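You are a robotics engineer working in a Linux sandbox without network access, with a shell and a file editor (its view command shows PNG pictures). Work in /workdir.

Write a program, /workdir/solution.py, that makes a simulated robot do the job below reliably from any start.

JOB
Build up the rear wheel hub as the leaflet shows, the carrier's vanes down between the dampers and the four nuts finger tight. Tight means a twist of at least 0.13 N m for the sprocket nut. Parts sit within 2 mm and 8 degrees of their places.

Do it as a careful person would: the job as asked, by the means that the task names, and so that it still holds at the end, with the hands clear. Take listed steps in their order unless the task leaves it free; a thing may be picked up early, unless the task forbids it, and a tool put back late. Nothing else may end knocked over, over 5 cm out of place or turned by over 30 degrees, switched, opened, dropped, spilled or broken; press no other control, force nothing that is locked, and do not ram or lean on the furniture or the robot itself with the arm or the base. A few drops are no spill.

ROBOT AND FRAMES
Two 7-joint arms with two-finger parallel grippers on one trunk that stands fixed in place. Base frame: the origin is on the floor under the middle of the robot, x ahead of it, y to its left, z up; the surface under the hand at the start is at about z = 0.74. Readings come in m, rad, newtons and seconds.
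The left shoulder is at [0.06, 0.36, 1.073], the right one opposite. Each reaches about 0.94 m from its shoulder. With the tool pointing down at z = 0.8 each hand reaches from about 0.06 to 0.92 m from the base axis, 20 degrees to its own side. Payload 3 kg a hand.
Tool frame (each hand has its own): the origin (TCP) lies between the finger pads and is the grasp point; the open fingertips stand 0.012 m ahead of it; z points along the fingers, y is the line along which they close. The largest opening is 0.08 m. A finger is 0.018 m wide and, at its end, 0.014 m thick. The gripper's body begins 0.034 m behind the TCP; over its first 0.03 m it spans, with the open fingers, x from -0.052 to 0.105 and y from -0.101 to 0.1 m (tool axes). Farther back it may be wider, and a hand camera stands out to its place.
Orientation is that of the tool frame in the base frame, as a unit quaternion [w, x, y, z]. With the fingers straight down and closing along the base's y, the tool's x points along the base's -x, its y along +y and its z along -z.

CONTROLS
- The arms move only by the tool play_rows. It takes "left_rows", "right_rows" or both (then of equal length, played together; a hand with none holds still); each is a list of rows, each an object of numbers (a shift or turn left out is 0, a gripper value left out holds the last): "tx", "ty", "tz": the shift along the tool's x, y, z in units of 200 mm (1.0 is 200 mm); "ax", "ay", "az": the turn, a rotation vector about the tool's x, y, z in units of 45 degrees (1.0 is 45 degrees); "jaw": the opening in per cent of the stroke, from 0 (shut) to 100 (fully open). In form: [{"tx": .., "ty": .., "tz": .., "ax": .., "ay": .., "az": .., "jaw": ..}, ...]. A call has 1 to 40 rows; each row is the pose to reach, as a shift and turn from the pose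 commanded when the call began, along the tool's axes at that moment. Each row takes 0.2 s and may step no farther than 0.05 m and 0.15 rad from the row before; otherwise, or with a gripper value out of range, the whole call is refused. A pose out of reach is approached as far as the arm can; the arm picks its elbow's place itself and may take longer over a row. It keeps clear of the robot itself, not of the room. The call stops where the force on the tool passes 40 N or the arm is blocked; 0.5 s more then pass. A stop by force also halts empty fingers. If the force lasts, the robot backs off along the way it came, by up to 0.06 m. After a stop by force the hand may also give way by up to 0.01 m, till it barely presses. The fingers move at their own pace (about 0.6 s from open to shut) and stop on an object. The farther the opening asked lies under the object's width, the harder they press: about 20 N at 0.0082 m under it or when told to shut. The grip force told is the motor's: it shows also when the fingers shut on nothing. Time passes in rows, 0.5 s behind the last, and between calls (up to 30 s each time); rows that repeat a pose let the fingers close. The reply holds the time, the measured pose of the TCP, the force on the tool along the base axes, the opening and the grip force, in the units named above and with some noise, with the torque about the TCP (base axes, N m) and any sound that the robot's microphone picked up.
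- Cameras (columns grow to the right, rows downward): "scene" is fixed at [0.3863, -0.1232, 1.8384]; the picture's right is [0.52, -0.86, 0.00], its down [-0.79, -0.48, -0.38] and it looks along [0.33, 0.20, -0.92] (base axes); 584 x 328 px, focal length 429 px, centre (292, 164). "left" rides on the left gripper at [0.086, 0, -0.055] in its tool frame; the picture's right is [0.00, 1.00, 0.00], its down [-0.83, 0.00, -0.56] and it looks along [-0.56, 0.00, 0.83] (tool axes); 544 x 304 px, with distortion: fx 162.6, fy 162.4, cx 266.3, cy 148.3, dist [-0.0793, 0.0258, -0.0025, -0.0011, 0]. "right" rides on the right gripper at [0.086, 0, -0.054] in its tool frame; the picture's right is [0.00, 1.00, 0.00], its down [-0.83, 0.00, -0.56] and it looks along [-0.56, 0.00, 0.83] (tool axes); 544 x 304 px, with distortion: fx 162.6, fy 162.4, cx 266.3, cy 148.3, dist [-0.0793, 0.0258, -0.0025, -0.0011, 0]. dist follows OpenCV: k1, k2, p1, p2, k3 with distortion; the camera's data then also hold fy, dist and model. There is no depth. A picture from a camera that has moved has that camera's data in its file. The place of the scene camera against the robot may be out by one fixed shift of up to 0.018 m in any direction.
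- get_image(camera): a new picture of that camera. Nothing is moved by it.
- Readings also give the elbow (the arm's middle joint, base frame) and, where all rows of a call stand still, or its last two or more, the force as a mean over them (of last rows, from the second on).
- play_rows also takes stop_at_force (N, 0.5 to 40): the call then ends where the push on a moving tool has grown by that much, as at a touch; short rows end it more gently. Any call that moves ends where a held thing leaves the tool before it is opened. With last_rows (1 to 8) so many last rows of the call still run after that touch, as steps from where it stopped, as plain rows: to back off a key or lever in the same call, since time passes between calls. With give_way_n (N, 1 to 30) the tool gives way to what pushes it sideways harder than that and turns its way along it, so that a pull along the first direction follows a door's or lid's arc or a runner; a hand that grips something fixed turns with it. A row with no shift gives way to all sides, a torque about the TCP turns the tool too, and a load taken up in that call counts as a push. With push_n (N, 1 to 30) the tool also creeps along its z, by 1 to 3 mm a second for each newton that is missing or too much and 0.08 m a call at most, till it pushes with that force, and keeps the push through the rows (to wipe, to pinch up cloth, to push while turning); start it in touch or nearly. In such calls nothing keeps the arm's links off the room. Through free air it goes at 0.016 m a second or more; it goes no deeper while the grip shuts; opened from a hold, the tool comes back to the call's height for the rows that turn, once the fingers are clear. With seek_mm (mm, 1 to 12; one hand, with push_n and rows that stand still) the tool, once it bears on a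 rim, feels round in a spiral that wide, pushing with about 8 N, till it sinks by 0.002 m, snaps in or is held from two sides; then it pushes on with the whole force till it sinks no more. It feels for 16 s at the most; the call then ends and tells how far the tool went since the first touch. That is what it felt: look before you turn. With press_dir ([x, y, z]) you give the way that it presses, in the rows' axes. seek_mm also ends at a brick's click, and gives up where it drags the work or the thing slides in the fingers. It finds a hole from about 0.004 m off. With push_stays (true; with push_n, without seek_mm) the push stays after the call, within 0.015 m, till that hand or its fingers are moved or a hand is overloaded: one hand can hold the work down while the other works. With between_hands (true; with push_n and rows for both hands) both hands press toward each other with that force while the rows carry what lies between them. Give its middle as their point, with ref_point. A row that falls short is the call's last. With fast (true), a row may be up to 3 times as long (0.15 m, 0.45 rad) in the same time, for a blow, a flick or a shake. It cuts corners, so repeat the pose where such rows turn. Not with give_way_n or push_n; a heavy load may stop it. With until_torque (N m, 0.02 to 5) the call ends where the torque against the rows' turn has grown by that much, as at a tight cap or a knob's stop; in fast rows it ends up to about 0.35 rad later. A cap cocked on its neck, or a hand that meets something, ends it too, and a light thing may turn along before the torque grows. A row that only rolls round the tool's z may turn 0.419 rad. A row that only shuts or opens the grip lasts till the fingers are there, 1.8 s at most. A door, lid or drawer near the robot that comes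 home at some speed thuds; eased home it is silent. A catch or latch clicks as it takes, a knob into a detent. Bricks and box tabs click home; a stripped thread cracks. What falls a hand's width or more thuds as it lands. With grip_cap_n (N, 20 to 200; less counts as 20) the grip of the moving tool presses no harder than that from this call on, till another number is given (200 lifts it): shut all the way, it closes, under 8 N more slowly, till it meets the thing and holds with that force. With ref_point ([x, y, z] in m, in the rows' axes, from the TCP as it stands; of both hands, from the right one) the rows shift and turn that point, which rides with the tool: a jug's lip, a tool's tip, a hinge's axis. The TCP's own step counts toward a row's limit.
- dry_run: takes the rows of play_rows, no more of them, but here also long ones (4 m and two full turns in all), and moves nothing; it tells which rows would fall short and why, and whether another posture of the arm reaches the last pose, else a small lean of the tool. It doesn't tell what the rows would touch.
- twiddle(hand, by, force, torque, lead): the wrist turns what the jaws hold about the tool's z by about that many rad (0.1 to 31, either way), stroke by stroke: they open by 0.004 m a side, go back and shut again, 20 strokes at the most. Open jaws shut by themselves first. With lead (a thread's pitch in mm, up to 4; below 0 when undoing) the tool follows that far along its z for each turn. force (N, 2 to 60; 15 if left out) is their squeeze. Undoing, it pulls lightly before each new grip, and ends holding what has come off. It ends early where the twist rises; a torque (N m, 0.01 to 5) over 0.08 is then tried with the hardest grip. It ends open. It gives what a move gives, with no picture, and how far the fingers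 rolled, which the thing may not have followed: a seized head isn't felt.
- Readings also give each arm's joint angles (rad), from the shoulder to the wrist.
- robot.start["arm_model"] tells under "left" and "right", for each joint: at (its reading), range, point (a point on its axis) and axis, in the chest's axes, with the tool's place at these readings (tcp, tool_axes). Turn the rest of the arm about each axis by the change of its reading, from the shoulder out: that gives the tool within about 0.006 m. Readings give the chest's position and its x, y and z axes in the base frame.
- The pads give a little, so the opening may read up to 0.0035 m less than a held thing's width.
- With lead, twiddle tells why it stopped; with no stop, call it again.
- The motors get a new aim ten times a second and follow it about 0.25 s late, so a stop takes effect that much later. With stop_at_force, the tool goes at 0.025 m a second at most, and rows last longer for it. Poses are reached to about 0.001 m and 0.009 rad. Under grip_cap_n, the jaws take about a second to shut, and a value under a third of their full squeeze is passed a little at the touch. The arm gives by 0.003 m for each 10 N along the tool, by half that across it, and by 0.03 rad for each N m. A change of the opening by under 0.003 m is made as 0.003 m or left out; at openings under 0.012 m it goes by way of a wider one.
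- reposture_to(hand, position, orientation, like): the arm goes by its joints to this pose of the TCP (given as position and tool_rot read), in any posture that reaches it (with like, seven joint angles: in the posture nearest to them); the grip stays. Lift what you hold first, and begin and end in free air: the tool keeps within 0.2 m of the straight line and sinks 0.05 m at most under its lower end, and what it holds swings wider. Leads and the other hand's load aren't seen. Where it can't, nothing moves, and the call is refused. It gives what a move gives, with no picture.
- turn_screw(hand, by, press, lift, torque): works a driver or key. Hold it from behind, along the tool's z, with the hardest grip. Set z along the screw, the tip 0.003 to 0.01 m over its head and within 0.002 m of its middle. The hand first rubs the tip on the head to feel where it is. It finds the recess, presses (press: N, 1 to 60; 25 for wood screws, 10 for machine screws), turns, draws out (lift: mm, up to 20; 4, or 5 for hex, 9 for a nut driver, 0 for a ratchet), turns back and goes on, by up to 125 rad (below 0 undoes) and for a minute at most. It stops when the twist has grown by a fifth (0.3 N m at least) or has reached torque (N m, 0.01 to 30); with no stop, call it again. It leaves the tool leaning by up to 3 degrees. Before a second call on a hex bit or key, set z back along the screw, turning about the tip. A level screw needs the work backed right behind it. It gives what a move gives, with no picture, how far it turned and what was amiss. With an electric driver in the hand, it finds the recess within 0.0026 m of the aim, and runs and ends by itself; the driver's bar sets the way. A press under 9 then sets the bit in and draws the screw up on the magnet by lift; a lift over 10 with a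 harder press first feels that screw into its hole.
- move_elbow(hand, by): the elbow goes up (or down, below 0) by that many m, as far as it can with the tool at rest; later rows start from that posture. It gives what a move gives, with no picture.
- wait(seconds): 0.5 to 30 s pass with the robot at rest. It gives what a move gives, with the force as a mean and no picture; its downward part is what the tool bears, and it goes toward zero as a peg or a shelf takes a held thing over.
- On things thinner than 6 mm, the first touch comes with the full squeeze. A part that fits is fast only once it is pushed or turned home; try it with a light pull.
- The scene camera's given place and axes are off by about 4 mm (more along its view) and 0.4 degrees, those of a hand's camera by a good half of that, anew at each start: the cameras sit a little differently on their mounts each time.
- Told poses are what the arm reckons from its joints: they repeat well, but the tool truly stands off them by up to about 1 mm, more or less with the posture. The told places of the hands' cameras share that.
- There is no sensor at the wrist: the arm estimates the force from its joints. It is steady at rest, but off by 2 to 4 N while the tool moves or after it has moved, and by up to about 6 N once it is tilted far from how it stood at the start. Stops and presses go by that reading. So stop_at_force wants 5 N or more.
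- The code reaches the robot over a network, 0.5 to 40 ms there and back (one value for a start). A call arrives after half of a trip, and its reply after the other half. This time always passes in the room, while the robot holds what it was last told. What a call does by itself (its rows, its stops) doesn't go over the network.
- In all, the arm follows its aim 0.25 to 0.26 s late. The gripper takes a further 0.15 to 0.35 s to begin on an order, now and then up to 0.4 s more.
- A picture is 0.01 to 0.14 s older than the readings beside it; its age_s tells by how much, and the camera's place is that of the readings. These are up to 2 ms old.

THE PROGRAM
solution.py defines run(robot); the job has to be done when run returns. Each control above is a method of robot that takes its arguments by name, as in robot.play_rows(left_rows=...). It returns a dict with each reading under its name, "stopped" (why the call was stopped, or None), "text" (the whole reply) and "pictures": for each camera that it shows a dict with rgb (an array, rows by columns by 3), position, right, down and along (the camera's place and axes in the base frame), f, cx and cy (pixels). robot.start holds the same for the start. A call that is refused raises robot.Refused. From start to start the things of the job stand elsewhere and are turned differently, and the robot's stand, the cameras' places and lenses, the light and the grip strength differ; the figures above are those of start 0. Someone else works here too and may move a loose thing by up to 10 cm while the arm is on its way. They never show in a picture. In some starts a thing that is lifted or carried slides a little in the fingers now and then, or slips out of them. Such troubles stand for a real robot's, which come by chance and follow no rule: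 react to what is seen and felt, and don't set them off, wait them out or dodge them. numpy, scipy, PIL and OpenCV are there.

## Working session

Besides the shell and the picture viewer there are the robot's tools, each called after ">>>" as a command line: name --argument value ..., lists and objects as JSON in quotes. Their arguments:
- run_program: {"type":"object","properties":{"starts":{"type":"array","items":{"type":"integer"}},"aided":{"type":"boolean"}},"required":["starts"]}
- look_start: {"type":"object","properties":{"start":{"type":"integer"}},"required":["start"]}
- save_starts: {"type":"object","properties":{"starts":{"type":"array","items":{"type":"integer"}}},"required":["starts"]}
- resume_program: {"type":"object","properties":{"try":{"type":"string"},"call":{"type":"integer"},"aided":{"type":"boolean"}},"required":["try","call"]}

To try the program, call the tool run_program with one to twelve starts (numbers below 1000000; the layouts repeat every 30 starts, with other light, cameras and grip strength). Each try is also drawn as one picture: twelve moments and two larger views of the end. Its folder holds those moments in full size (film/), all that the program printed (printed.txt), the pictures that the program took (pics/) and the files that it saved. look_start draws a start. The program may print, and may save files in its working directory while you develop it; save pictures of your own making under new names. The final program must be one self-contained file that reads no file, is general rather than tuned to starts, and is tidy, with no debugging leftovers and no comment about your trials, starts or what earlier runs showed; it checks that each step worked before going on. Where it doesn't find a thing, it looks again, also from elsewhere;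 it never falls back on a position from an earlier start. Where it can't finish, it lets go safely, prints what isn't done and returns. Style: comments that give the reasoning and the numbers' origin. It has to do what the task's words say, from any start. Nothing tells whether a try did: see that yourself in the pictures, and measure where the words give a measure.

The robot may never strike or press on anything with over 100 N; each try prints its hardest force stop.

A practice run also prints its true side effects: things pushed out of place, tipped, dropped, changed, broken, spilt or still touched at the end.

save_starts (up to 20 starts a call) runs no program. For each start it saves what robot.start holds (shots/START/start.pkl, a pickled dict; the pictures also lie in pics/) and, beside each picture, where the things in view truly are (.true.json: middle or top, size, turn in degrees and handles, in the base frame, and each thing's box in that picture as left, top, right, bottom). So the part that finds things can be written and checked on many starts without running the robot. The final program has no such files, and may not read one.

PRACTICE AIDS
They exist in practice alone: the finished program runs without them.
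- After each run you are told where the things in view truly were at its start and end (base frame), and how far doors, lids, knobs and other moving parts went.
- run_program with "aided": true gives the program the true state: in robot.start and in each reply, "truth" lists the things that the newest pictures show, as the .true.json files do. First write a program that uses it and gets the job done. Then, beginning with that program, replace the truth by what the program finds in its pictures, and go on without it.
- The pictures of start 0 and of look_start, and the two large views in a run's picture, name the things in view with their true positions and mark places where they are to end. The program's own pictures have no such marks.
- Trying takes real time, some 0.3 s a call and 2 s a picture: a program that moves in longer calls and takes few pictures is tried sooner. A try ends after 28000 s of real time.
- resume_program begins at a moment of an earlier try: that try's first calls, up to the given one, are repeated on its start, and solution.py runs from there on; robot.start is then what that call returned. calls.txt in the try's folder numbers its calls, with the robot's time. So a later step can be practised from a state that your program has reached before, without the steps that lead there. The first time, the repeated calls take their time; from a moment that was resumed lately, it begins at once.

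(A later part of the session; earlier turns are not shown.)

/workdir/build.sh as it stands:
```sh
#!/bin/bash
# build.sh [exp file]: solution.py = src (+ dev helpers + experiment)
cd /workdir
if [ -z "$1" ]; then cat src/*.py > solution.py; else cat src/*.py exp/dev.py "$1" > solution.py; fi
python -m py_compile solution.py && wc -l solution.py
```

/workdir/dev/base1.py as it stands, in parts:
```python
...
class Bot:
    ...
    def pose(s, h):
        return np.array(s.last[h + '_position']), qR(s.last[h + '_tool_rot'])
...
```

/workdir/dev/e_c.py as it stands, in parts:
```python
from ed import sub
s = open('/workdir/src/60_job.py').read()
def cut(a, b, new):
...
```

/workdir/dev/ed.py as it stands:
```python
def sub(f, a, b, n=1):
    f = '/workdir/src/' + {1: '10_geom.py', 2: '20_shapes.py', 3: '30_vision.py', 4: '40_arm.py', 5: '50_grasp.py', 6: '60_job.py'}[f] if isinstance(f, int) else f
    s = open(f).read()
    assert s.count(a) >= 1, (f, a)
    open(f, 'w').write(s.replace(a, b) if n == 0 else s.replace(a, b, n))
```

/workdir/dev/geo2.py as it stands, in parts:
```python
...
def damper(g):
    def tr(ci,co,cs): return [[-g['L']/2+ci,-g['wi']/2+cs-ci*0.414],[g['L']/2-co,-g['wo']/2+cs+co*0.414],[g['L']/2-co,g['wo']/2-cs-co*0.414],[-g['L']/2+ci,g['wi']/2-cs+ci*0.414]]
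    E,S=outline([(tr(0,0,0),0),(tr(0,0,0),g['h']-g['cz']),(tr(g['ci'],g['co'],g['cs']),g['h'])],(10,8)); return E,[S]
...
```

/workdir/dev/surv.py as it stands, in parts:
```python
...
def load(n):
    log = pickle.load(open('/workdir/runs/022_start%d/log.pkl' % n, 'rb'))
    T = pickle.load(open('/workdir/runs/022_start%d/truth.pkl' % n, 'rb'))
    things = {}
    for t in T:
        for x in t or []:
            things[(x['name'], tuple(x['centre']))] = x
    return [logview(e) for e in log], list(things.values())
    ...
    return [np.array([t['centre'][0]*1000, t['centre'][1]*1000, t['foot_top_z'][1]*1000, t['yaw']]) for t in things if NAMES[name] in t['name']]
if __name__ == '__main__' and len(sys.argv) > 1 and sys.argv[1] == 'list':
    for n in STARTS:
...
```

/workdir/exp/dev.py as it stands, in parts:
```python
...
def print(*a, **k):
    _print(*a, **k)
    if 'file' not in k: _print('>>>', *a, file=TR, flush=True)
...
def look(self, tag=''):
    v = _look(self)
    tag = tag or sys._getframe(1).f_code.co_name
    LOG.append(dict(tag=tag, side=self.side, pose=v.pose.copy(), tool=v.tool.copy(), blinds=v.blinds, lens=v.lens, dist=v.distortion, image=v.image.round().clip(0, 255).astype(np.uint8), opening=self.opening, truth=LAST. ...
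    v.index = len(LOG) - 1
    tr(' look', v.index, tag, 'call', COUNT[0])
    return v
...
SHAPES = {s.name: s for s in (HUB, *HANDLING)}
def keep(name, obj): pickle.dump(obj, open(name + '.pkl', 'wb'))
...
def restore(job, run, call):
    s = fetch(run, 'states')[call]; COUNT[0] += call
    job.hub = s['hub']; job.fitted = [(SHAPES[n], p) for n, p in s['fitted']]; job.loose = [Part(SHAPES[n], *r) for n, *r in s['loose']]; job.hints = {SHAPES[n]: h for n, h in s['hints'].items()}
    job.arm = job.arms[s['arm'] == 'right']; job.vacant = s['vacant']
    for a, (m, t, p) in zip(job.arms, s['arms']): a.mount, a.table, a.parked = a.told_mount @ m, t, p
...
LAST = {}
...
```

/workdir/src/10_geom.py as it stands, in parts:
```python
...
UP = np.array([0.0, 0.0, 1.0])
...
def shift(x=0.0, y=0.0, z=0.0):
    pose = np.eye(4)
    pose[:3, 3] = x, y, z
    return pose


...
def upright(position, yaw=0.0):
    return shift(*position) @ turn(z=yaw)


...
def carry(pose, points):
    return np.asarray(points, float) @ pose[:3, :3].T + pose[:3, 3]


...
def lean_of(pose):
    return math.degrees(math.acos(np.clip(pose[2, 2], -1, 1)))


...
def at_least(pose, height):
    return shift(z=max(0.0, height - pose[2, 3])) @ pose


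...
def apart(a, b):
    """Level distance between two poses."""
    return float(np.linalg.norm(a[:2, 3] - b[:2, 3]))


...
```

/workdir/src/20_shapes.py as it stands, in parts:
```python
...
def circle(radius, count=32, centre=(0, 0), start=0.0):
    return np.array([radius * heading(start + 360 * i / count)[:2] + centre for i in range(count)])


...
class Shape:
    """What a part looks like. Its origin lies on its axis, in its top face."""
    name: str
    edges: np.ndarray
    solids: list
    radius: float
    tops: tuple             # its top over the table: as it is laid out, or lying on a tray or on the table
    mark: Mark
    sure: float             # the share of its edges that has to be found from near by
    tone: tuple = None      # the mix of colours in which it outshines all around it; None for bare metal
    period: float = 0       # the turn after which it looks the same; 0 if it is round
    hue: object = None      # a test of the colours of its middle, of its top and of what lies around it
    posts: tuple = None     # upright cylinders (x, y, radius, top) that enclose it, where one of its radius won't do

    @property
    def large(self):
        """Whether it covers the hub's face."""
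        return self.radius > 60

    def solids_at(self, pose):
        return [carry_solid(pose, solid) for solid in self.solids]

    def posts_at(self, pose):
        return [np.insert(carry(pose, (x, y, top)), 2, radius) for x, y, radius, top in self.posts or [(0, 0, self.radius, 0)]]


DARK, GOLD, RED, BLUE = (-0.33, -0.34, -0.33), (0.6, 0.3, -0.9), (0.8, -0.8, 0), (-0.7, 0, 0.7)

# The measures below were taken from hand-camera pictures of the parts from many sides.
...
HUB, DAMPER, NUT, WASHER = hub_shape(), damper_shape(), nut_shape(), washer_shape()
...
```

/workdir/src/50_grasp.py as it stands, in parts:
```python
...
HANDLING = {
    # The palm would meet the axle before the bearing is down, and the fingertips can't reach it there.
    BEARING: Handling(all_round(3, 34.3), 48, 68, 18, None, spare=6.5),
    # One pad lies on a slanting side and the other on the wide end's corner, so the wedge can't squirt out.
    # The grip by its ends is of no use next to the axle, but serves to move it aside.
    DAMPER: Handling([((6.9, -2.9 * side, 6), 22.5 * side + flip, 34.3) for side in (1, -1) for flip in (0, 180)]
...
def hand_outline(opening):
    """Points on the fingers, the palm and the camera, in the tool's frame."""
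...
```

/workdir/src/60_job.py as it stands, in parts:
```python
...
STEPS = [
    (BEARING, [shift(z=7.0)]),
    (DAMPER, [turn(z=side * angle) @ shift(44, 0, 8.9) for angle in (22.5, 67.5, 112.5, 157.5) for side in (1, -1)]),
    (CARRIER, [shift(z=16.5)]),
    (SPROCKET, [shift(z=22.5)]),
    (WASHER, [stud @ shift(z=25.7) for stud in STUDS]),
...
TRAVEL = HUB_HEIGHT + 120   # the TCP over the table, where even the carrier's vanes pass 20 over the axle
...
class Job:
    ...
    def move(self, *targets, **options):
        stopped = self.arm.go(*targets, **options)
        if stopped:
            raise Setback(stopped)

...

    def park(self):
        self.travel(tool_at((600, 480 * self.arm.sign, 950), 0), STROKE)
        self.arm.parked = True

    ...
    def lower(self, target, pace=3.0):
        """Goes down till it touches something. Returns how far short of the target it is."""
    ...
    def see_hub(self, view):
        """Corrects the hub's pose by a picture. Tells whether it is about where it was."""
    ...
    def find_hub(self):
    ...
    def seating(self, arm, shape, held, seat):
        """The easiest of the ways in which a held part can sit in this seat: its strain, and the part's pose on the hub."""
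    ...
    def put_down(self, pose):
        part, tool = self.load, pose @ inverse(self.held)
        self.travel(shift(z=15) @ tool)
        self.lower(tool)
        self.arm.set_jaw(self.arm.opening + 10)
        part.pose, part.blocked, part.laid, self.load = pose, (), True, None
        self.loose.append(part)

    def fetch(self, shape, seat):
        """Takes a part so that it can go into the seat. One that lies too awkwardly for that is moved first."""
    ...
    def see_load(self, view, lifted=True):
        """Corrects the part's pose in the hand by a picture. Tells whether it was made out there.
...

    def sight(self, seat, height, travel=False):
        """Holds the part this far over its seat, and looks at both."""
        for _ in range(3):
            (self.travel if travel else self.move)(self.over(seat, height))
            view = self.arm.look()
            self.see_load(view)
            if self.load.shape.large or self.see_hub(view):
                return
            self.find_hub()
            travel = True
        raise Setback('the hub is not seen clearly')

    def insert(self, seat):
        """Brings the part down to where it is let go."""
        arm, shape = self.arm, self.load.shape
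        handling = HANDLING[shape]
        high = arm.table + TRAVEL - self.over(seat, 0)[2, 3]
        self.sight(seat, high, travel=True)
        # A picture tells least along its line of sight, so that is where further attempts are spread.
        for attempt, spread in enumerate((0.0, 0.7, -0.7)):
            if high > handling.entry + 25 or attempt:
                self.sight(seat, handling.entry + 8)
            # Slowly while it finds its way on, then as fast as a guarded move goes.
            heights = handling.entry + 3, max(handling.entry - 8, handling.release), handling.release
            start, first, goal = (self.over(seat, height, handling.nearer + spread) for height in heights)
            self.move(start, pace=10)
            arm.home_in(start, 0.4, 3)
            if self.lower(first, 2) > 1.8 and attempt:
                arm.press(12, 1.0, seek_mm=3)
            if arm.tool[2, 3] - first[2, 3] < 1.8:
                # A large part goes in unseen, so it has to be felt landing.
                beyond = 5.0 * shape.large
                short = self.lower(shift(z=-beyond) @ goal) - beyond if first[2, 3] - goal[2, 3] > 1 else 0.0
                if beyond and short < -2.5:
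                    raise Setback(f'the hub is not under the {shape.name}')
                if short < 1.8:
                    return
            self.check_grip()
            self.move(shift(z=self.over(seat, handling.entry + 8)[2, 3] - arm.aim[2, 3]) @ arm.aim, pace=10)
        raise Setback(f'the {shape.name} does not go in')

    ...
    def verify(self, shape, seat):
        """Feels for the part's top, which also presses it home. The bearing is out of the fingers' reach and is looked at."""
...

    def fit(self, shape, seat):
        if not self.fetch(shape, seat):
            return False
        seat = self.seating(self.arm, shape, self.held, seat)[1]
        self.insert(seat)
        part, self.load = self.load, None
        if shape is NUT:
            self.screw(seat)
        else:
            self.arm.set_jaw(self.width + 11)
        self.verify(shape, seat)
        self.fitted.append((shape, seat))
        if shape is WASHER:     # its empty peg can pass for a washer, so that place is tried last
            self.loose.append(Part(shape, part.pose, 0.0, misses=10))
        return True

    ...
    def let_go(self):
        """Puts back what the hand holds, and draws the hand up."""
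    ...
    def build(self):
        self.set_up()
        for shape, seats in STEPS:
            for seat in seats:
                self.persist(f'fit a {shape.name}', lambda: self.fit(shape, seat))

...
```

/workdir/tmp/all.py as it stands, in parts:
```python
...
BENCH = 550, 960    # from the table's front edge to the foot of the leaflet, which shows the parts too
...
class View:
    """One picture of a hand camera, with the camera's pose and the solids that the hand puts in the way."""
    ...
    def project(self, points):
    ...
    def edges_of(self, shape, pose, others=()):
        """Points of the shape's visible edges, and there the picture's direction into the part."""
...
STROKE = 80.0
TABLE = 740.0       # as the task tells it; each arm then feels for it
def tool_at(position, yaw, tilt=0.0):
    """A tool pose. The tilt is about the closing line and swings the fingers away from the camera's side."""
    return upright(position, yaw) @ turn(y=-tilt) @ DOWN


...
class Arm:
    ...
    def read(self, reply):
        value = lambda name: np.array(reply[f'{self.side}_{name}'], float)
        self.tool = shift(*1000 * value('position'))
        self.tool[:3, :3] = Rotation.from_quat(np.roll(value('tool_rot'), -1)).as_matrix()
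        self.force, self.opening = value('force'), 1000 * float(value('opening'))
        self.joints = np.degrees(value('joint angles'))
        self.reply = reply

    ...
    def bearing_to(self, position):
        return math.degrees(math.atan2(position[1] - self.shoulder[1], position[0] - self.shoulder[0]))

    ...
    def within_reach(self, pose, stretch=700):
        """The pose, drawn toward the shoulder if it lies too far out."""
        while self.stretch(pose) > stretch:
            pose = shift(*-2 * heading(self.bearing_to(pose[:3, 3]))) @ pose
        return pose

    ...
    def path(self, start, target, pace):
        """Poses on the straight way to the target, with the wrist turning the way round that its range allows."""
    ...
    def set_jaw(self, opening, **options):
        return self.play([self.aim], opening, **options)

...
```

```bash
cd /workdir/runs && for s in 61 62 69 73; do echo "== $s"; grep -n -B7 -A2 'left the tool' 037_start$s/trace.txt | grep -v 'fit#.*find' | cut -c1-200; done
```

```text
== 61
1271-   fit#484 collar examine [128, 129] [ 818.77 -159.42  757.64] yaw 0.77 lean [-0.06  0.01] q 0.85
1272-  r c868 t1310.2 n9 [ 819.5 -159.8  760.8] y15.6 err [ 0.7 -0.4  0.2] F [ 0.2 -0.7  1.8] op 39.7/0 {'stop_at_force': 7}  
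1273-   lower -> 0.16
1274-  r c869 t1311.3 n1 [ 819.5 -159.9  760.7] y15.6 err [ 0.5 -0.3  0. ] F [ 0.2 -0.9  1.6] op 23.9/28   
1275- look 130 take call 870
1276-   fit#485 collar see_load [130] [0.47 0.24 0.4 ] yaw -15.00 lean [-0.08  0.05] q 0.85
1277-  r c871 t1312.5 n3 [ 818.2 -159.5  785.3] y15.6 err [-0.8  0.1 -0.4] F [ 0.4  0.7 -0.5] op 23.9/28   
1278:  r c872 t1314.0 n5 [ 818.6 -159.9  907.2] y15.6 err [ -0.4  -0.3 -19.7] F [ 0.2  0.5 -1. ] op 0.0/22  stopped in row 5 (right hand): the held thing left the tool; the commanded pose is now the m
1279:>>> Trying again to fit a collar: stopped in row 5 (right hand): the held thing left the tool; the commanded pose is now the measured one
1280-  r c873 t1315.1 n1 [ 818.6 -159.8  906.8] y15.6 err [ 0.   0.1 -0.4] F [ 0.3  0.2 -0.3] op 9.9/0   
1281-  r c874 t1316.0 n2 [ 818.6 -159.8  906.8] y15.6 err [ 0.   0.1 -0.4] F [ 0.3  0.2 -0.2] op 9.9/0   
== 62
134-   fit#268 bearing examine [17, 18] [ 672.4  -346.33  758.42] yaw -0.01 lean [-0.02  0.04] q 1.00
135-  r c64 t181.0 n10 [ 672.2 -346.   761.5] y-15.3 err [-0.1  0.3 -0.1] F [-1.1  0.1  0.4] op 47.7/0 {'stop_at_force': 7}  
136-   lower -> -0.12
137-  r c65 t182.4 n1 [ 672.3 -346.5  761.5] y-14.8 err [ 0.  -0.3 -0.1] F [-2.1  0.3  0.9] op 34.0/35   
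138- look 19 take call 66
139-   fit#269 bearing see_load [19] [ 0.37 -0.    0.29] yaw 15.00 lean [-0.14 -0.03] q 0.89
140-  r c67 t183.6 n3 [ 672.5 -346.5  786.2] y-14.8 err [ 0.2 -0.3 -0.4] F [-2.8  0.4  0.6] op 33.8/35   
141:  r c68 t185.1 n5 [ 671.8 -346.6  926.3] y-14.8 err [-0.5 -0.4 -1.7] F [-1.9  0.4 -0.1] op 0.0/25  stopped in row 5 (right hand): the held thing left the tool; the commanded pose is now the measur
142:>>> Trying again to fit a bearing: stopped in row 5 (right hand): the held thing left the tool; the commanded pose is now the measured one
143-  r c69 t186.2 n1 [ 671.8 -346.3  926. ] y-14.8 err [ 0.   0.3 -0.3] F [-2.  -0.6 -0.3] op 10.1/0   
144-  r c70 t187.1 n2 [ 671.8 -346.4  926.1] y-14.8 err [ 0.   0.2 -0.2] F [-2.  -0.7 -0.3] op 10.1/0   
--
157-  r c77 t195.4 n10 [ 677.3 -336.3  762.2] y0.3 err [-0.1  0.5  0.5] F [0.1 0.  0.4] op 47.7/0 {'stop_at_force': 7}  
158-   lower -> 0.53
159-  r c78 t197.0 n1 [ 677.4 -336.4  762.2] y0.3 err [0.  0.2 0.4] F [0.2 0.3 0. ] op 34.2/36   
160- look 23 take call 79
161-   fit#281 bearing see_load [23] [0.23 0.13 0.18] yaw 0.00 lean [-0.06 -0.  ] q 0.88
162-  r c80 t198.2 n3 [ 676.7 -336.7  787.3] y0.3 err [-0.7 -0.1  0.5] F [-1.2 -1.   0.3] op 34.2/35   
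163-  r c81 t199.7 n5 [ 676.7 -337.   927.7] y0.3 err [-0.7 -0.4 -0.3] F [-2.2 -0.9 -1.5] op 34.2/35   
164:  r c82 t202.8 n15 [641.8  27.9 927.5] y34.6 err [-0.9  0.7 -0.5] F [-2.2 -0.1 -0.6] op 0.0/27  stopped in row 14 (right hand): the held thing left the tool; the commanded pose is now the measured
165:>>> Trying again to fit a bearing: stopped in row 14 (right hand): the held thing left the tool; the commanded pose is now the measured one
166-  r c83 t204.1 n1 [641.9  27.4 927.4] y34.6 err [ 0.1 -0.5 -0.1] F [-2.4 -0.5 -0.6] op 10.1/0   
167-  r c84 t205.0 n2 [641.9  27.4 927.3] y34.6 err [ 0.1 -0.5 -0.2] F [-2.4 -0.6 -0.6] op 10.1/0   
== 69
297-   fit#292 damper see_load [40] [-0.38  0.68 -0.5 ] yaw 157.50 lean [-0.27  0.01] q 0.83
298-  l c164 t329.7 n3 [633.9 175.1 800.4] y-163.4 err [-0.1 -0.1  0.5] F [-0.4  0.7 -1.9] op 33.0/39   
299-  l c165 t331.0 n4 [634.1 175.5 927.1] y-163.3 err [0.1 0.3 0.2] F [ 0.   0.8 -1.3] op 33.0/38   
300-  l c166 t334.3 n14 [ 656.5 -157.2  926.9] y134.1 err [1.6 0.2 0. ] F [-0.7  1.2 -1.7] op 33.3/39   
301- look 41 sight call 167
302-   fit#293 damper see_load [41] [ 0.    0.   -1.53] yaw 157.50 lean [ 0.01 -0.03] q 0.69
303-   fit#294 hub see_hub [41] [ 639.43 -109.48  807.  ] yaw -0.82 lean [ 0.18 -0.38] q 0.81
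304:  l c168 t335.9 n4 [ 656.  -157.5  856.7] y134.1 err [ 0.1 -0.3  0.4] F [ 0.6  1.3 -1.1] op 15.0/0  stopped in row 4 (left hand): the held thing left the tool; the commanded pose is now the measur
305:>>> Trying again to fit a damper: stopped in row 4 (left hand): the held thing left the tool; the commanded pose is now the measured one
306-  l c169 t337.2 n1 [ 655.9 -157.5  856.9] y134.1 err [-0.1  0.   0.2] F [ 0.6  1.3 -1.1] op 24.9/0   
307-  l c170 t338.3 n3 [ 656.2 -157.2  901.9] y134.1 err [0.2 0.3 0. ] F [ 0.6  2.6 -1.6] op 24.9/0   
== 73
363-   lower -> 0.07
364-  l c206 t375.7 n1 [726.2 162.7 775. ] y164.8 err [-0.  0.  0.] F [1.4 0.3 1.3] op 33.4/35   
365- look 50 take call 207
366-   fit#320 damper see_load [50] [-0.08 -0.38 -0.47] yaw -157.50 lean [-0.34  0.26] q 0.94
367-  l c208 t376.8 n3 [725.9 162.6 799.9] y164.8 err [-0.3 -0.1 -0.1] F [1.7 1.  0.1] op 33.4/35   
368-  l c209 t378.1 n4 [726.1 163.1 927.5] y164.8 err [-0.1  0.4  0.1] F [ 0.1  0.5 -0.5] op 33.4/35   
369-  l c210 t382.6 n20 [656.7 -39.3 927.1] y-37.2 err [ 1.3  0.1 -0.3] F [-0.2  2.   0.9] op 33.4/35   
370:  l c211 t384.4 n13 [637.  -95.3 927.6] y6.7 err [17.  45.1  0.2] F [1.  1.7 0.6] op 0.0/27  stopped in row 6 (left hand): the held thing left the tool; the commanded pose is now the measured one 
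371:>>> Trying again to fit a damper: stopped in row 6 (left hand): the held thing left the tool; the commanded pose is now the measured one
372-  l c212 t385.3 n1 [637.  -95.3 927.8] y6.7 err [-0.   0.   0.5] F [0.3 1.8 0.5] op 9.9/0   
373-  l c213 t386.2 n2 [637.1 -95.2 927.8] y6.7 err [0.1 0.1 0.5] F [0.4 1.9 0.6] op 9.9/0   
```

View /workdir/runs/037_start73/film.png

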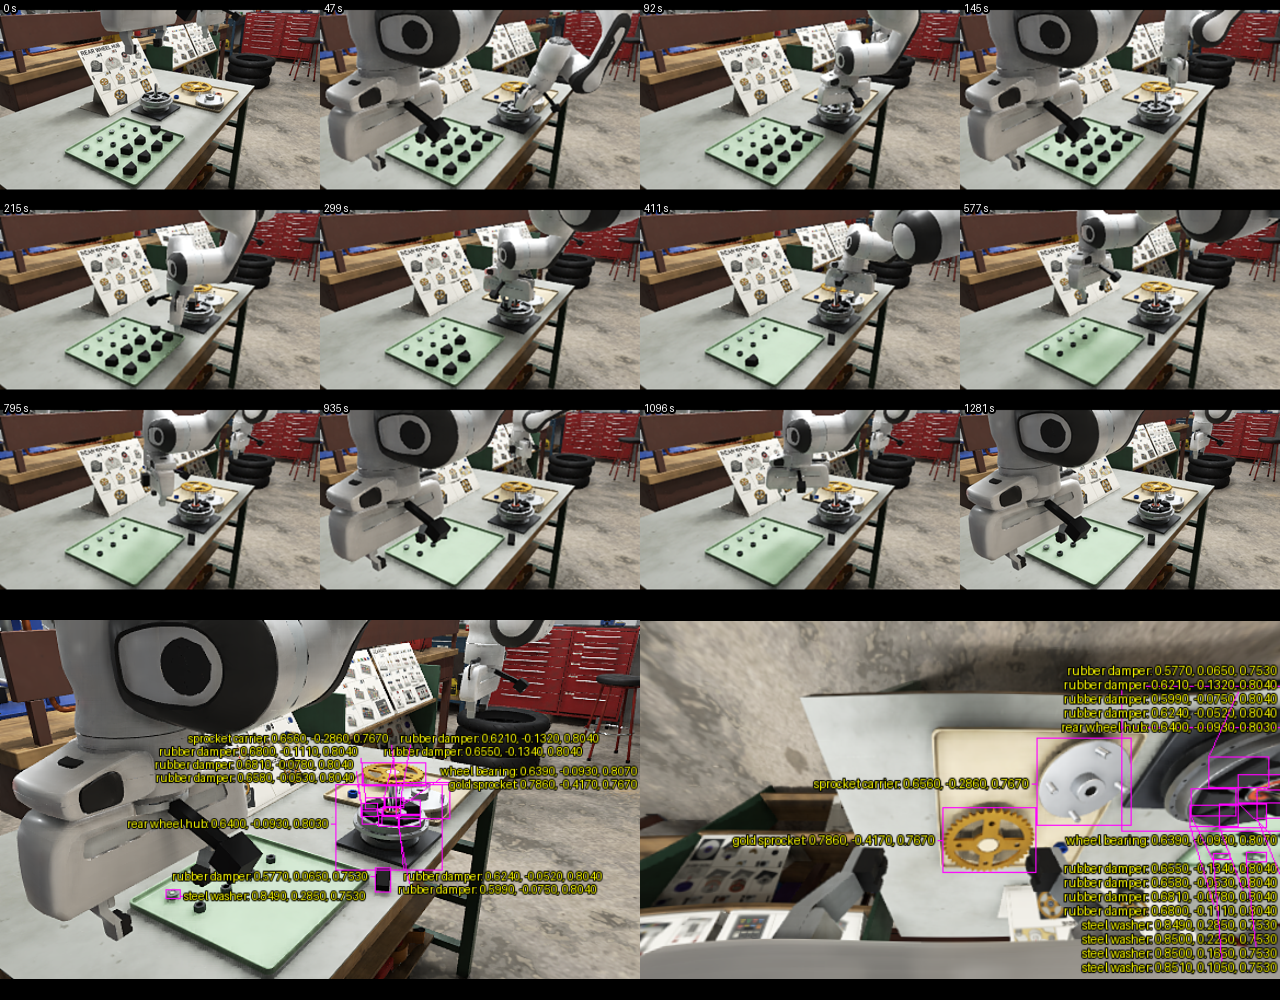

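```bash
cd /workdir/runs && grep -n -B5 -A1 'bring the hub' 037_start70/trace.txt | grep -v 'fit#.*find' | cut -c1-230; echo; grep -n -B16 'is 0.0 wide' 037_start70/trace.txt | grep -v 'fit#.*find' | cut -c1-200; echo; grep -n -B22 'not under the sprocket' 037_start61/trace.txt | grep -v 'fit#.*find' | cut -c1-200
```

```text
19-   lower -> 13.17
20-  r c13 t29.3 n2 [784.4 -34.6 806.4] y6.3 err [-0.1  0.  -1. ] F [ 5.3  2.3 -2.1] op 14.4/0   
21-  r c14 t30.2 n1 [784.3 -34.7 806.7] y6.3 err [-0.2 -0.1 -0.7] F [4.9 2.3 0.6] op 7.0/41   
22-  r c15 t38.7 n40 [691.3 -37.7 807.6] y5.6 err [ 5.8 -3.2  0.2] F [17.4 -0.2 -1.2] op 7.0/41   
23-  r c16 t45.1 n40 [622.5 -37.1 809. ] y5.5 err [36.4 -2.6  1.6] F [-2.5  0.7  0.3] op 7.0/41  stopped in row 30 (right hand): the force on the tool passed its limit at 40 N (the readings are from after th ['stops so far: 1, the
24:>>> Trying again to bring the hub within reach: stopped in row 30 (right hand): the force on the tool passed its limit at 40 N (the readings are from after the stop); the commanded pose is now the measured one
25-  r c17 t46.2 n1 [624.1 -37.1 809.7] y5.5 err [ 1.4 -0.   1.2] F [3.4 1.2 1.3] op 17.0/0   ['stops so far: 1, the hardest at 40 N']

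314-  l c178 t345.4 n7 [680.4 -49.3 828.5] y-174.8 err [ 0.1 -0.4 12.1] F [0.1 1.2 0.9] op 0.0/30 {'stop_at_force': 7} stopped in row 4 (left hand): the force on the tool changed by as much as was ask
315-   lower -> 12.10
316-   feel -> 0.10
317-== fit damper [17. 41.  9.] call 178 real 396 loose hub0 bea0 dam6 car1 spr1 was4 nut4 col1
318-  l c179 t346.7 n3 [680.  -48.  901.7] y-175.3 err [-0.4  1.3 -0.8] F [-0.8  1.1  1.6] op 0.0/30   ['stops so far: 2, the hardest at 40 N']
319-  l c180 t350.4 n16 [596.9 264.6 818.2] y-163.8 err [ 0.7  1.  -1.4] F [-0.8  0.5  2.3] op 79.5/0   ['stops so far: 2, the hardest at 40 N']
320- look 44 take call 181
321-   fit#308 damper examine [44] [627.48 278.37 768.65] yaw -5.83 lean [0.   0.04] q 0.97
322-   fit#309 damper examine [44] [627.11 278.26 767.81] yaw -5.55 lean [-0.1   0.07] q 0.99
323-  l c182 t351.9 n4 [634.1 274.7 799. ] y-163.4 err [ 0.4 -0.   0.2] F [ 0.4  0.  -0.1] op 47.7/0   ['stops so far: 2, the hardest at 40 N']
324- look 45 take call 183
325-   fit#310 damper examine [44, 45] [627.46 278.24 768.53] yaw -6.00 lean [0.01 0.04] q 0.98
326-   fit#311 damper examine [44, 45] [627.31 278.19 768.27] yaw -5.88 lean [-0.05  0.08] q 0.98
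327-  l c184 t354.5 n10 [634.6 274.6 774.9] y-163.4 err [ 0.6 -0.   0.4] F [1.1 0.8 2.1] op 47.7/0 {'stop_at_force': 7}  ['stops so far: 2, the hardest at 40 N']
328-   lower -> 0.37
329-  l c185 t356.0 n1 [634.5 274.6 774.9] y-163.4 err [ 0.3 -0.   0.2] F [1.1 0.9 2.1] op 0.0/31   ['stops so far: 2, the hardest at 40 N']
330:>>> Trying again to fit a damper: the grip on the damper is 0.0 wide

605- look 78 take call 357
606-   fit#385 sprocket examine [77, 78] [ 784.89 -316.4   769.62] yaw 0.35 lean [0.15 0.2 ] q 0.92
607-   fit#386 sprocket examine [77, 78] [ 793.47 -307.42  749.13] yaw 0.41 lean [0.14 0.16] q 0.21
608-   fit#387 sprocket examine [77, 78] [ 794.48 -306.47  747.  ] yaw 0.35 lean [0.09 0.09] q 0.21
609-  r c358 t587.5 n10 [ 785.1 -316.3  772.9] y45.5 err [0.2 0.1 0.3] F [-0.9 -0.9  0.9] op 80.0/0 {'stop_at_force': 7}  
610-   lower -> 0.28
611-  r c359 t589.2 n1 [ 785.3 -316.1  773.1] y45.0 err [0.3 0.3 0.4] F [ 0.  -0.8  0.1] op 59.8/28   
612- look 79 take call 360
613-   fit#388 sprocket see_load [79] [0.31 0.27 0.17] yaw -44.84 lean [ 0.02 -0.02] q 0.91
614-  r c361 t590.3 n3 [ 784.4 -316.4  797.9] y45.0 err [-0.6 -0.   0.2] F [-0.8 -0.5 -2.2] op 59.8/28   
615-  r c362 t592.0 n5 [ 784.8 -316.8  927.1] y45.0 err [-0.2 -0.4  0.2] F [-0.2 -1.  -2.8] op 59.8/28   
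616-  r c363 t595.5 n15 [642.9  12.2 927.6] y47.2 err [1.2 0.5 0.7] F [-1.4  0.4 -1.3] op 59.5/28   
617- look 80 sight call 364
618-   fit#389 sprocket see_load [80] [ 0.    0.01 -5.89] yaw -44.55 lean [ 0.01 -0.21] q 0.88
619-  r c365 t596.8 n3 [641.8  11.4 890.7] y46.7 err [ 0.1 -0.3 -0.4] F [-0.8  0.3 -2.8] op 59.5/28   
620- look 81 sight call 366
621-   fit#390 sprocket see_load [81] [-0.    0.01  0.08] yaw -44.65 lean [ 0.17 -0.19] q 0.88
622-  r c367 t597.8 n2 [641.7  11.5 886. ] y47.0 err [-0.  -0.1 -0. ] F [ 0.   0.8 -2.2] op 59.5/28   
623-  r c368 t599.7 n7 [642.   11.6 874.8] y47.0 err [ 0.3 -0.  -0.2] F [ 0.   1.1 -1.5] op 59.5/27 {'stop_at_force': 7}  
624-   lower -> -0.23
625-  r c369 t603.0 n14 [641.5  11.9 838.5] y47.0 err [-0.2  0.3  2. ] F [-0.9  0.3  1.4] op 59.5/28 {'stop_at_force': 7}  
626-   lower -> 1.97
627:>>> Trying again to fit a sprocket: the hub is not under the sprocket
```

```bash
cd /workdir && ls dev && python - <<'EOF'
import pickle, cv2, numpy as np
def grab(run, idxs):
    L = pickle.load(open(f'runs/{run}/log.pkl','rb'))
    return [L[i]['image'] for i in idxs]
ims = grab('037_start61',[131]) + grab('037_start62',[24]) + grab('037_start69',[44,45])
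ims = [cv2.resize(i[:, 122:422], None, fx=2, fy=2, interpolation=cv2.INTER_CUBIC) for i in ims]
cv2.imwrite('tmp/a.png', np.vstack([np.hstack(ims[:2]), np.hstack(ims[2:])])[..., ::-1])
EOF
```

```text
attempts.py
ba.py
base0.py
base1.py
det.py
det2.py
e_a.py
e_b.py
e_c.py
ed.py
fit.py
fp.py
fps.py
geo2.py
geo3.py
geo_hub.py
hue.py
inhand.py
kin.py
lib.py
margins.py
mont.py
seats.py
seq.py
slant.py
surv.py
t1.py
t10.py
t11.py
t12.py
t13.py
t14.py
t2.py
t3.py
t4.py
t5.py
t6.py
t7.py
t8.py
t9.py
vis.py
window.py
```

View /workdir/tmp/a.png

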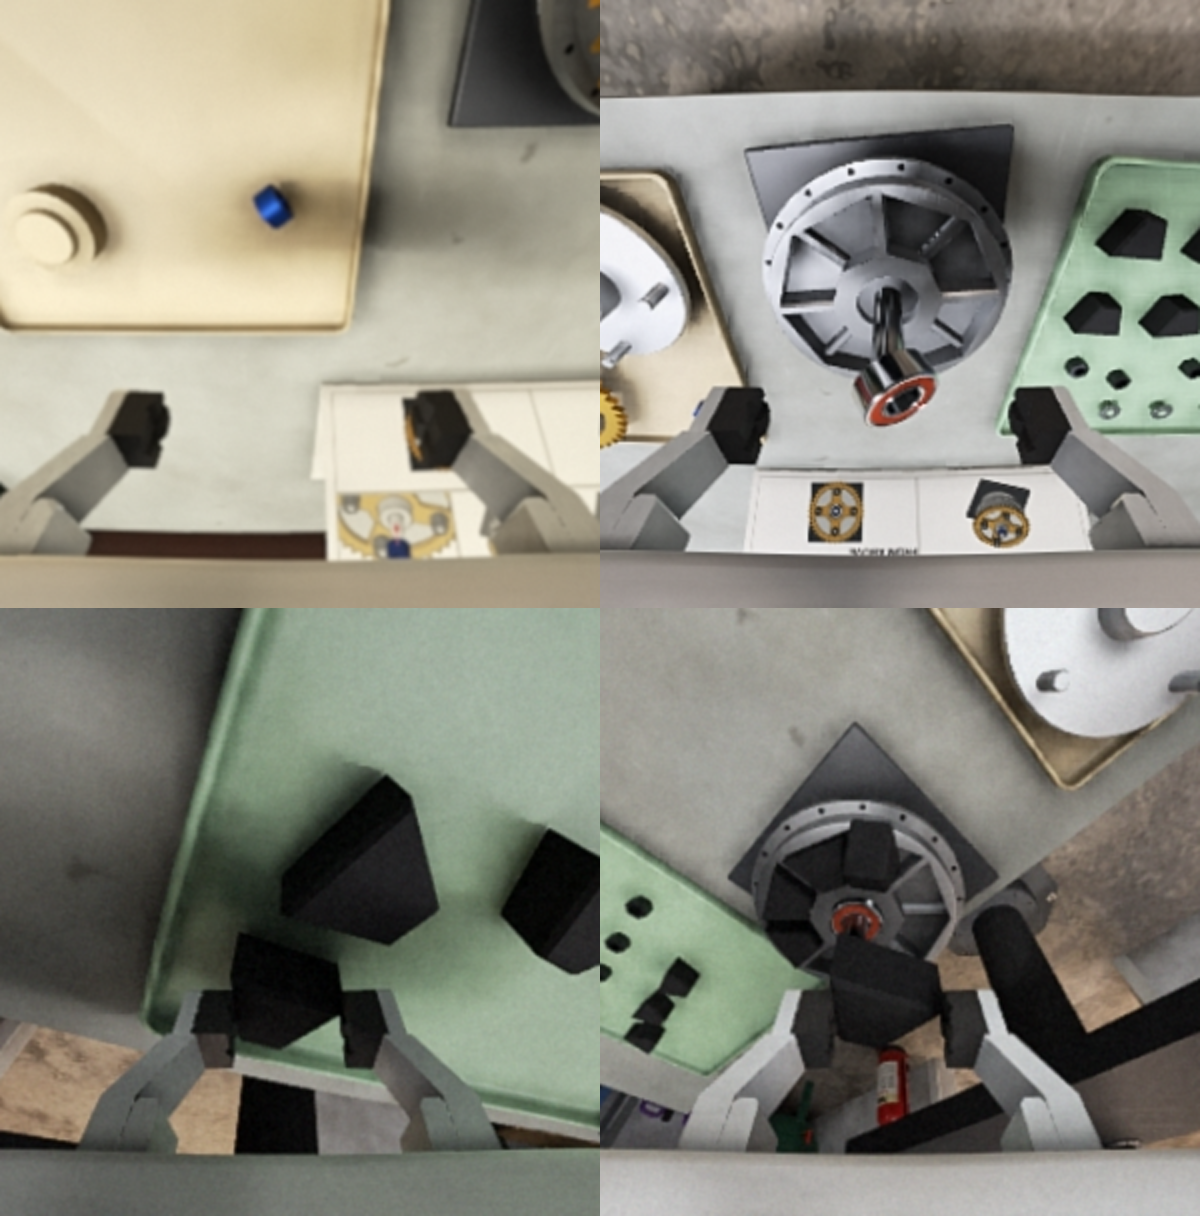

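```bash
cd /workdir && cp -r src src_037 && cd dev && python - <<'EOF'
from ed import sub
sub(6, '''    def park(self):
''', '''    def headroom(self, tool, opening, posts, margin=10):
        """How far the tool has to rise for the hand and its load to pass over these posts, and over a stray damper."""
        points = np.pad(carry(tool, hand_outline(opening)), ((0, 0), (0, 1)))
        if self.load:
            points = np.vstack([points, np.r_[self.load.shape.foot(tool @ self.held), self.load.shape.radius]])
        over = np.linalg.norm(points[:, None, :2] - posts[:, :2], axis=-1) < posts[:, 2] + points[:, 3:] + 12
        tops = np.where(over, posts[:, 3], 0).max(1).clip(self.arm.table + DAMPER.depth)
        return (tops + margin - points[:, 2]).max()

    def route(self, target, via):
        """Poses that turn the wrist and then skim over everything to the target."""
        arm, posts = self.arm, np.array(self.posts())
        corners = [arm.aim]
        for place in (arm.aim[:2, 3], via, target[:2, 3]):
            swing = arm.bearing_to(place) - arm.bearing_to(target[:2, 3])
            corners.append(arm.within_reach(upright((*place, target[2, 3]), swing) @ shift(*-target[:3, 3]) @ target, 712))
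        poses = [arm.aim] + [pose for start, end in zip(corners, corners[1:]) for pose in arm.path(levelled_to(start, end), end, 32)]
        needs = np.array([pose[2, 3] + self.headroom(pose, arm.opening, posts) for pose in poses])
        # One rise and one fall, each a step early or late, since the arm cuts corners.
        needs = np.maximum(np.r_[needs[1:], needs[-1]], np.r_[needs[0], needs[:-1]]).clip(needs)
        heights = np.minimum(np.maximum.accumulate(needs), np.maximum.accumulate(needs[::-1])[::-1])
        return [shift(z=height - pose[2, 3]) @ pose for pose, height in zip(poses, heights)]

    def bring(self, target):
        """Carries the load low, round the axle and away from the table's edge, so that a slip does little harm."""
        risk = lambda poses: sum((pose[2, 3] - TABLE) * (1 + max(0.0, BENCH[0] + 70 - pose[0, 3]) / 20) for pose in poses)
        routes = [self.route(target, via) for via in (target[:2, 3], *circle(60, 8, self.hub[:2, 3]))]
        self.move(*min(routes, key=risk), target)

    def park(self):
''')
sub(6, "arm.path(levelled_to(start, end), end, 32)", "arm.path(shift(z=end[2, 3] - start[2, 3]) @ start, end, 32)")
sub(2, '''    def solids_at(self, pose):
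''', '''    @property
    def depth(self):
        return self.tops[-1]

    def middle(self, pose):
        return carry(pose, (0, 0, -self.depth / 2))

    def foot(self, pose):
        """The point under its middle, as low as the part reaches."""
        lean = math.radians(lean_of(pose))
        return self.middle(pose) - UP * (self.depth / 2 * abs(math.cos(lean)) + self.radius * math.sin(lean))

    def solids_at(self, pose):
''')
sub(6, '''        self.travel(shift(z=15) @ tool)
        self.lower(tool)''', '''        self.bring(shift(z=15) @ tool)
        self.lower(tool)''')
sub(6, '''    def sight(self, seat, height, travel=False):
        """Holds the part this far over its seat, and looks at both."""
        for _ in range(3):
            (self.travel if travel else self.move)(self.over(seat, height))
            view = self.arm.look()
            self.see_load(view)
            if self.load.shape.large or self.see_hub(view):
                return
            self.find_hub()
            travel = True
''', '''    def sight(self, seat, height):
        """Looks at the part and at the hub under it."""
        for _ in range(3):
            view = self.arm.look()
            self.see_load(view)
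            if self.load.shape.large or self.see_hub(view):
                return
            self.find_hub()
            self.bring(self.over(seat, height))
''')
sub(6, '''        high = arm.table + TRAVEL - self.over(seat, 0)[2, 3]
        self.sight(seat, high, travel=True)
''', '''        self.bring(self.over(seat, handling.entry + 8))
''')
sub(6, '''            if high > handling.entry + 25 or attempt:
                self.sight(seat, handling.entry + 8)
''', '''            self.sight(seat, handling.entry + 8)
''')
sub(6, '''                beyond = 5.0 * shape.large
''', '''                beyond = (handling.release + 5) * shape.large
''')
sub(6, '''                if beyond and short < -2.5:
''', '''                if beyond and short < 2.5 - beyond:
''')
sub(6, '''            self.move(shift(z=self.over(seat, handling.entry + 8)[2, 3] - arm.aim[2, 3]) @ arm.aim, pace=10)
''', '''            clear = self.over(seat, handling.entry + 8)
            self.move(at_least(arm.aim, clear[2, 3]), clear, pace=10)
''')
sub(6, '''    def fit(self, shape, seat):
''', '''    def look_around(self, position):
        """Pictures of this place from four sides, from as near as the hand may come."""
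        arm, posts, views = self.arm, np.array(self.posts()), []
        for angle in (90, 0, -90, -180):
            tool = arm.within_reach(tool_at(position, arm.bearing_to(position) + arm.sign * angle))
            self.travel(shift(z=self.headroom(tool, STROKE, posts, 35)) @ tool, STROKE)
            views.append(arm.look())
        return views

    def fit(self, shape, seat):
''')
EOF
cd /workdir && cat > exp/drops.py <<'EOF'


def body_(robot):
    import random
    run, call, plan = CONFIG
    job = Job(robot); restore(job, run, call); cases = []
    rng = random.Random(call)
    for name, seat_i, where in plan:
        shape = SHAPES[name]; seat = next(s for k, s in STEPS if k is shape)[seat_i]
        try:
            while not job.fetch(shape, seat): pass
            seat = job.seating(job.arm, shape, job.held, seat)[1]
            if where is None:
                job.insert(seat); job.load = None; job.arm.set_jaw(job.width + 11); job.verify(shape, seat); job.fitted.append((shape, seat)); continue
            target = job.over(seat, HANDLING[shape].entry + 8)
            got = []
            mv = job.move; job.move = lambda *p, **k: got.extend(p); job.bring(target); job.move = mv
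            far = [apart(p, target) for p in got]
            n = next(i for i, d in enumerate(far) if d <= where + 1e-6)
            last = got[n].copy()
            if n and far[n - 1] > far[n]: 
                s = (where - far[n]) / (far[n - 1] - far[n]); last[:3, 3] += s * (got[n - 1][:3, 3] - got[n][:3, 3])
            job.move(*got[:n], last, *([target] if where == 0 else []))
            at = shape.middle(job.arm.tool @ job.held)
            job.arm.set_jaw(job.width + 6); job.load = None
            views = job.look_around(at)
            truth = [t for t in LAST.get('truth', []) if name in t.get('name', '')]
            cases.append(dict(shape=name, at=at, views=[v.index for v in views], hub=job.hub, fitted=[(s.name, p) for s, p in job.fitted], loose=[(p.shape.name, p.pose) for p in job.loose if p.share], table=job.arm.table))
            print(name, where, 'dropped at', np.round(at), 'rows', len(got))
        except Setback as why:
            print('setback', why); job.let_go()
    keep('cases', cases)
EOF
grep '== fit' runs/037_start67/trace.txt | cut -c1-60
```

```text
== fit bearing [0. 0. 7.] call 59 real 239 loose hub0 bea1 d
== fit damper [41. 17.  9.] call 82 real 265 loose hub0 bea0
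== fit damper [ 41. -17.   9.] call 107 real 293 loose hub0 
== fit damper [17. 41.  9.] call 131 real 325 loose hub0 bea
== fit damper [ 17. -41.   9.] call 155 real 352 loose hub0 
== fit damper [-17.  41.   9.] call 181 real 381 loose hub0 
== fit damper [-17. -41.   9.] call 207 real 412 loose hub0 
== fit damper [-41.  17.   9.] call 230 real 441 loose hub0 
== fit damper [-41. -17.   9.] call 256 real 473 loose hub0 
== fit carrier [ 0.  0. 16.] call 280 real 506 loose hub0 be
== fit sprocket [ 0.  0. 22.] call 307 real 541 loose hub0 b
== fit washer [54.  0. 26.] call 332 real 580 loose hub0 bea
== fit washer [ 0. 54. 26.] call 355 real 613 loose hub0 bea
== fit washer [-54.   0.  26.] call 380 real 644 loose hub0 
== fit washer [ -0. -54.  26.] call 405 real 677 loose hub0 
== fit nut [54.  0. 37.] call 427 real 709 loose hub0 bea0 d
== fit nut [ 0. 54. 37.] call 519 real 909 loose hub0 bea0 d
== fit nut [-54.   0.  37.] call 614 real 1070 loose hub0 be
== fit nut [ -0. -54.  37.] call 706 real 1240 loose hub0 be
== fit collar [ 0.  0. 51.] call 801 real 1437 loose hub0 be
```

```bash
cd /workdir && cat > dev/cfg.sh <<'EOF'
#!/bin/bash
# cfg.sh exp 'CONFIG tuple'
cd /workdir; (cat exp/$1.py; echo "CONFIG = $2") > tmp/exp.py; ./build.sh tmp/exp.py
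EOF
chmod +x dev/cfg.sh; dev/cfg.sh drops "'037_start67', 155, [('damper',3,170),('damper',3,115),('damper',4,45),('damper',5,25),('damper',6,0),('collar',0,200),('nut',0,150),('nut',1,190),('washer',0,150),('washer',1,210)]"
```

```text
1532 solution.py
```

>>> resume_program --try "037_start67" --call 155

```text
start 67: the program ran to its end; ended at 734 s after 242 calls; force stops 0; side effects: none; picture: runs/038_start67/film.png
truly, at the start (base frame, m): rear wheel hub middle [0.842, -0.056, 0.803], turned -85.0 degrees; wheel bearing middle [0.657, -0.385, 0.751], turned 124.0 degrees; rubber damper middle [0.627, 0.347, 0.756], turned 0.0 degrees; rubber damper middle [0.627, 0.279, 0.756], turned -6.0 degrees; rubber damper middle [0.627, 0.211, 0.756], turned 7.0 degrees; rubber damper middle [0.627, 0.143, 0.756], turned -2.0 degrees; rubber damper middle [0.693, 0.365, 0.756], turned -138.0 degrees; rubber damper middle [0.679, 0.293, 0.756], turned -21.0 degrees; rubber damper middle [0.695, 0.211, 0.756], turned 7.0 degrees; rubber damper middle [0.69, 0.128, 0.756], turned -65.0 degrees; sprocket carrier middle [0.656, -0.236, 0.767], turned -90.0 degrees; gold sprocket middle [0.786, -0.367, 0.767], turned -90.0 degrees; steel washer middle [0.825, 0.335, 0.753], turned -90.0 degrees; steel washer middle [0.825, 0.275, 0.753], turned -90.0 degrees; steel washer middle [0.825, 0.215, 0.753], turned -90.0 degrees; steel washer middle [0.825, 0.155, 0.753], turned -90.0 degrees
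truly, at the end (base frame, m): rear wheel hub middle [0.644, -0.061, 0.803], turned -86.0 degrees; wheel bearing middle [0.644, -0.061, 0.807], turned -167.0 degrees; rubber damper middle [0.623, -0.1, 0.811], turned 139.0 degrees; rubber damper middle [0.7, 0.001, 0.775], turned -30.0 degrees; rubber damper middle [0.657, -0.019, 0.804], turned 71.0 degrees; rubber damper middle [0.683, -0.041, 0.804], turned 26.0 degrees; rubber damper middle [0.686, -0.075, 0.804], turned -19.0 degrees; rubber damper middle [0.601, -0.046, 0.812], turned 162.0 degrees; rubber damper middle [0.616, 0.132, 0.758], turned 101.0 degrees; rubber damper middle [0.69, 0.052, 0.752], turned -61.0 degrees; sprocket carrier middle [0.656, -0.236, 0.767], turned -90.0 degrees; gold sprocket middle [0.786, -0.367, 0.767], turned -90.0 degrees; steel washer middle [0.746, 0.084, 0.747], turned -110.0 degrees; steel washer middle [0.757, 0.168, 0.752], turned -102.0 degrees; steel washer middle [0.825, 0.215, 0.753], turned -90.0 degrees; steel washer middle [0.825, 0.155, 0.753], turned -90.0 degrees
damper 170 dropped at [691.  67. 813.] rows 12
damper 115 dropped at [689.  12. 838.] rows 19
damper 45 dropped at [651.  15. 838.] rows 27
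damper 25 dropped at [634. -77. 889.] rows 26
damper 0 dropped at [603. -46. 837.] rows 40
collar 200 dropped at [ 801. -184.  781.] rows 11
nut 150 dropped at [730.  89. 780.] rows 18
nut 190 dropped at [733. 160. 781.] rows 18
washer 150 dropped at [749.  84. 783.] rows 17
washer 210 dropped at [755. 169. 778.] rows 15
real 410 s, sim 0 s, 397 calls, 70 looks
```

```bash
cd /workdir && cat > dev/cases.py <<'EOF'
import pickle, sys, cv2, numpy as np
src = ''.join(open('/workdir/src/' + f).read() for f in sorted(__import__('os').listdir('/workdir/src')) if f.endswith('.py'))
exec(compile(src, 'src', 'exec'))
SHAPES = {s.name: s for s in (HUB, *HANDLING)}
def mkview(e):
    v = View.__new__(View); v.pose, v.blinds, v.lens, v.distortion, v.image, v.tool = e['pose'], e['blinds'], e['lens'], e['dist'], e['image'].astype(np.float32), e['tool']
    return v
def load(run):
    L = pickle.load(open(f'/workdir/runs/{run}/log.pkl', 'rb')); C = pickle.load(open(f'/workdir/runs/{run}/cases.pkl', 'rb'))
    for c in C: c['views'] = [mkview(L[i]) for i in c['views']]; c['shape'] = SHAPES[c['shape']]; c['run'] = run
    return C
def tile(v, at, half=50, size=200, draw=()):
    u = v.project(np.array(at, float)[None])[0]; k = size / (2 * half)
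    M = np.array([[k, 0, size / 2 - k * u[0]], [0, k, size / 2 - k * u[1]]])
    im = cv2.warpAffine(v.image, M, (size, size), flags=cv2.INTER_CUBIC); im = (255 * (im.clip(0, 255) / 255) ** 0.7).astype(np.uint8)
    for shape, pose, col in draw:
        p, _ = v.edges_of(shape, pose)
        for q in v.project(p) @ M[:, :2].T + M[:, 2]: cv2.circle(im, tuple(int(round(x)) for x in q), 0, col, -1)
    return im
def sheet(rows, name='/workdir/tmp/a.png', cols=1):
    rows = [np.hstack(r) for r in rows]
    while len(rows) % cols: rows.append(np.zeros_like(rows[0]))
    cv2.imwrite(name, np.vstack([np.hstack(rows[i:i + cols]) for i in range(0, len(rows), cols)])[..., ::-1])
if __name__ == '__main__':
    C = load(sys.argv[1]); half = int(sys.argv[2]) if len(sys.argv) > 2 else 60
    sheet([[tile(v, c['at'] - 30 * UP, half, 190) for v in c['views']] for c in C], cols=2)
EOF
python dev/cases.py 038_start67
```

```text
(no output)
```

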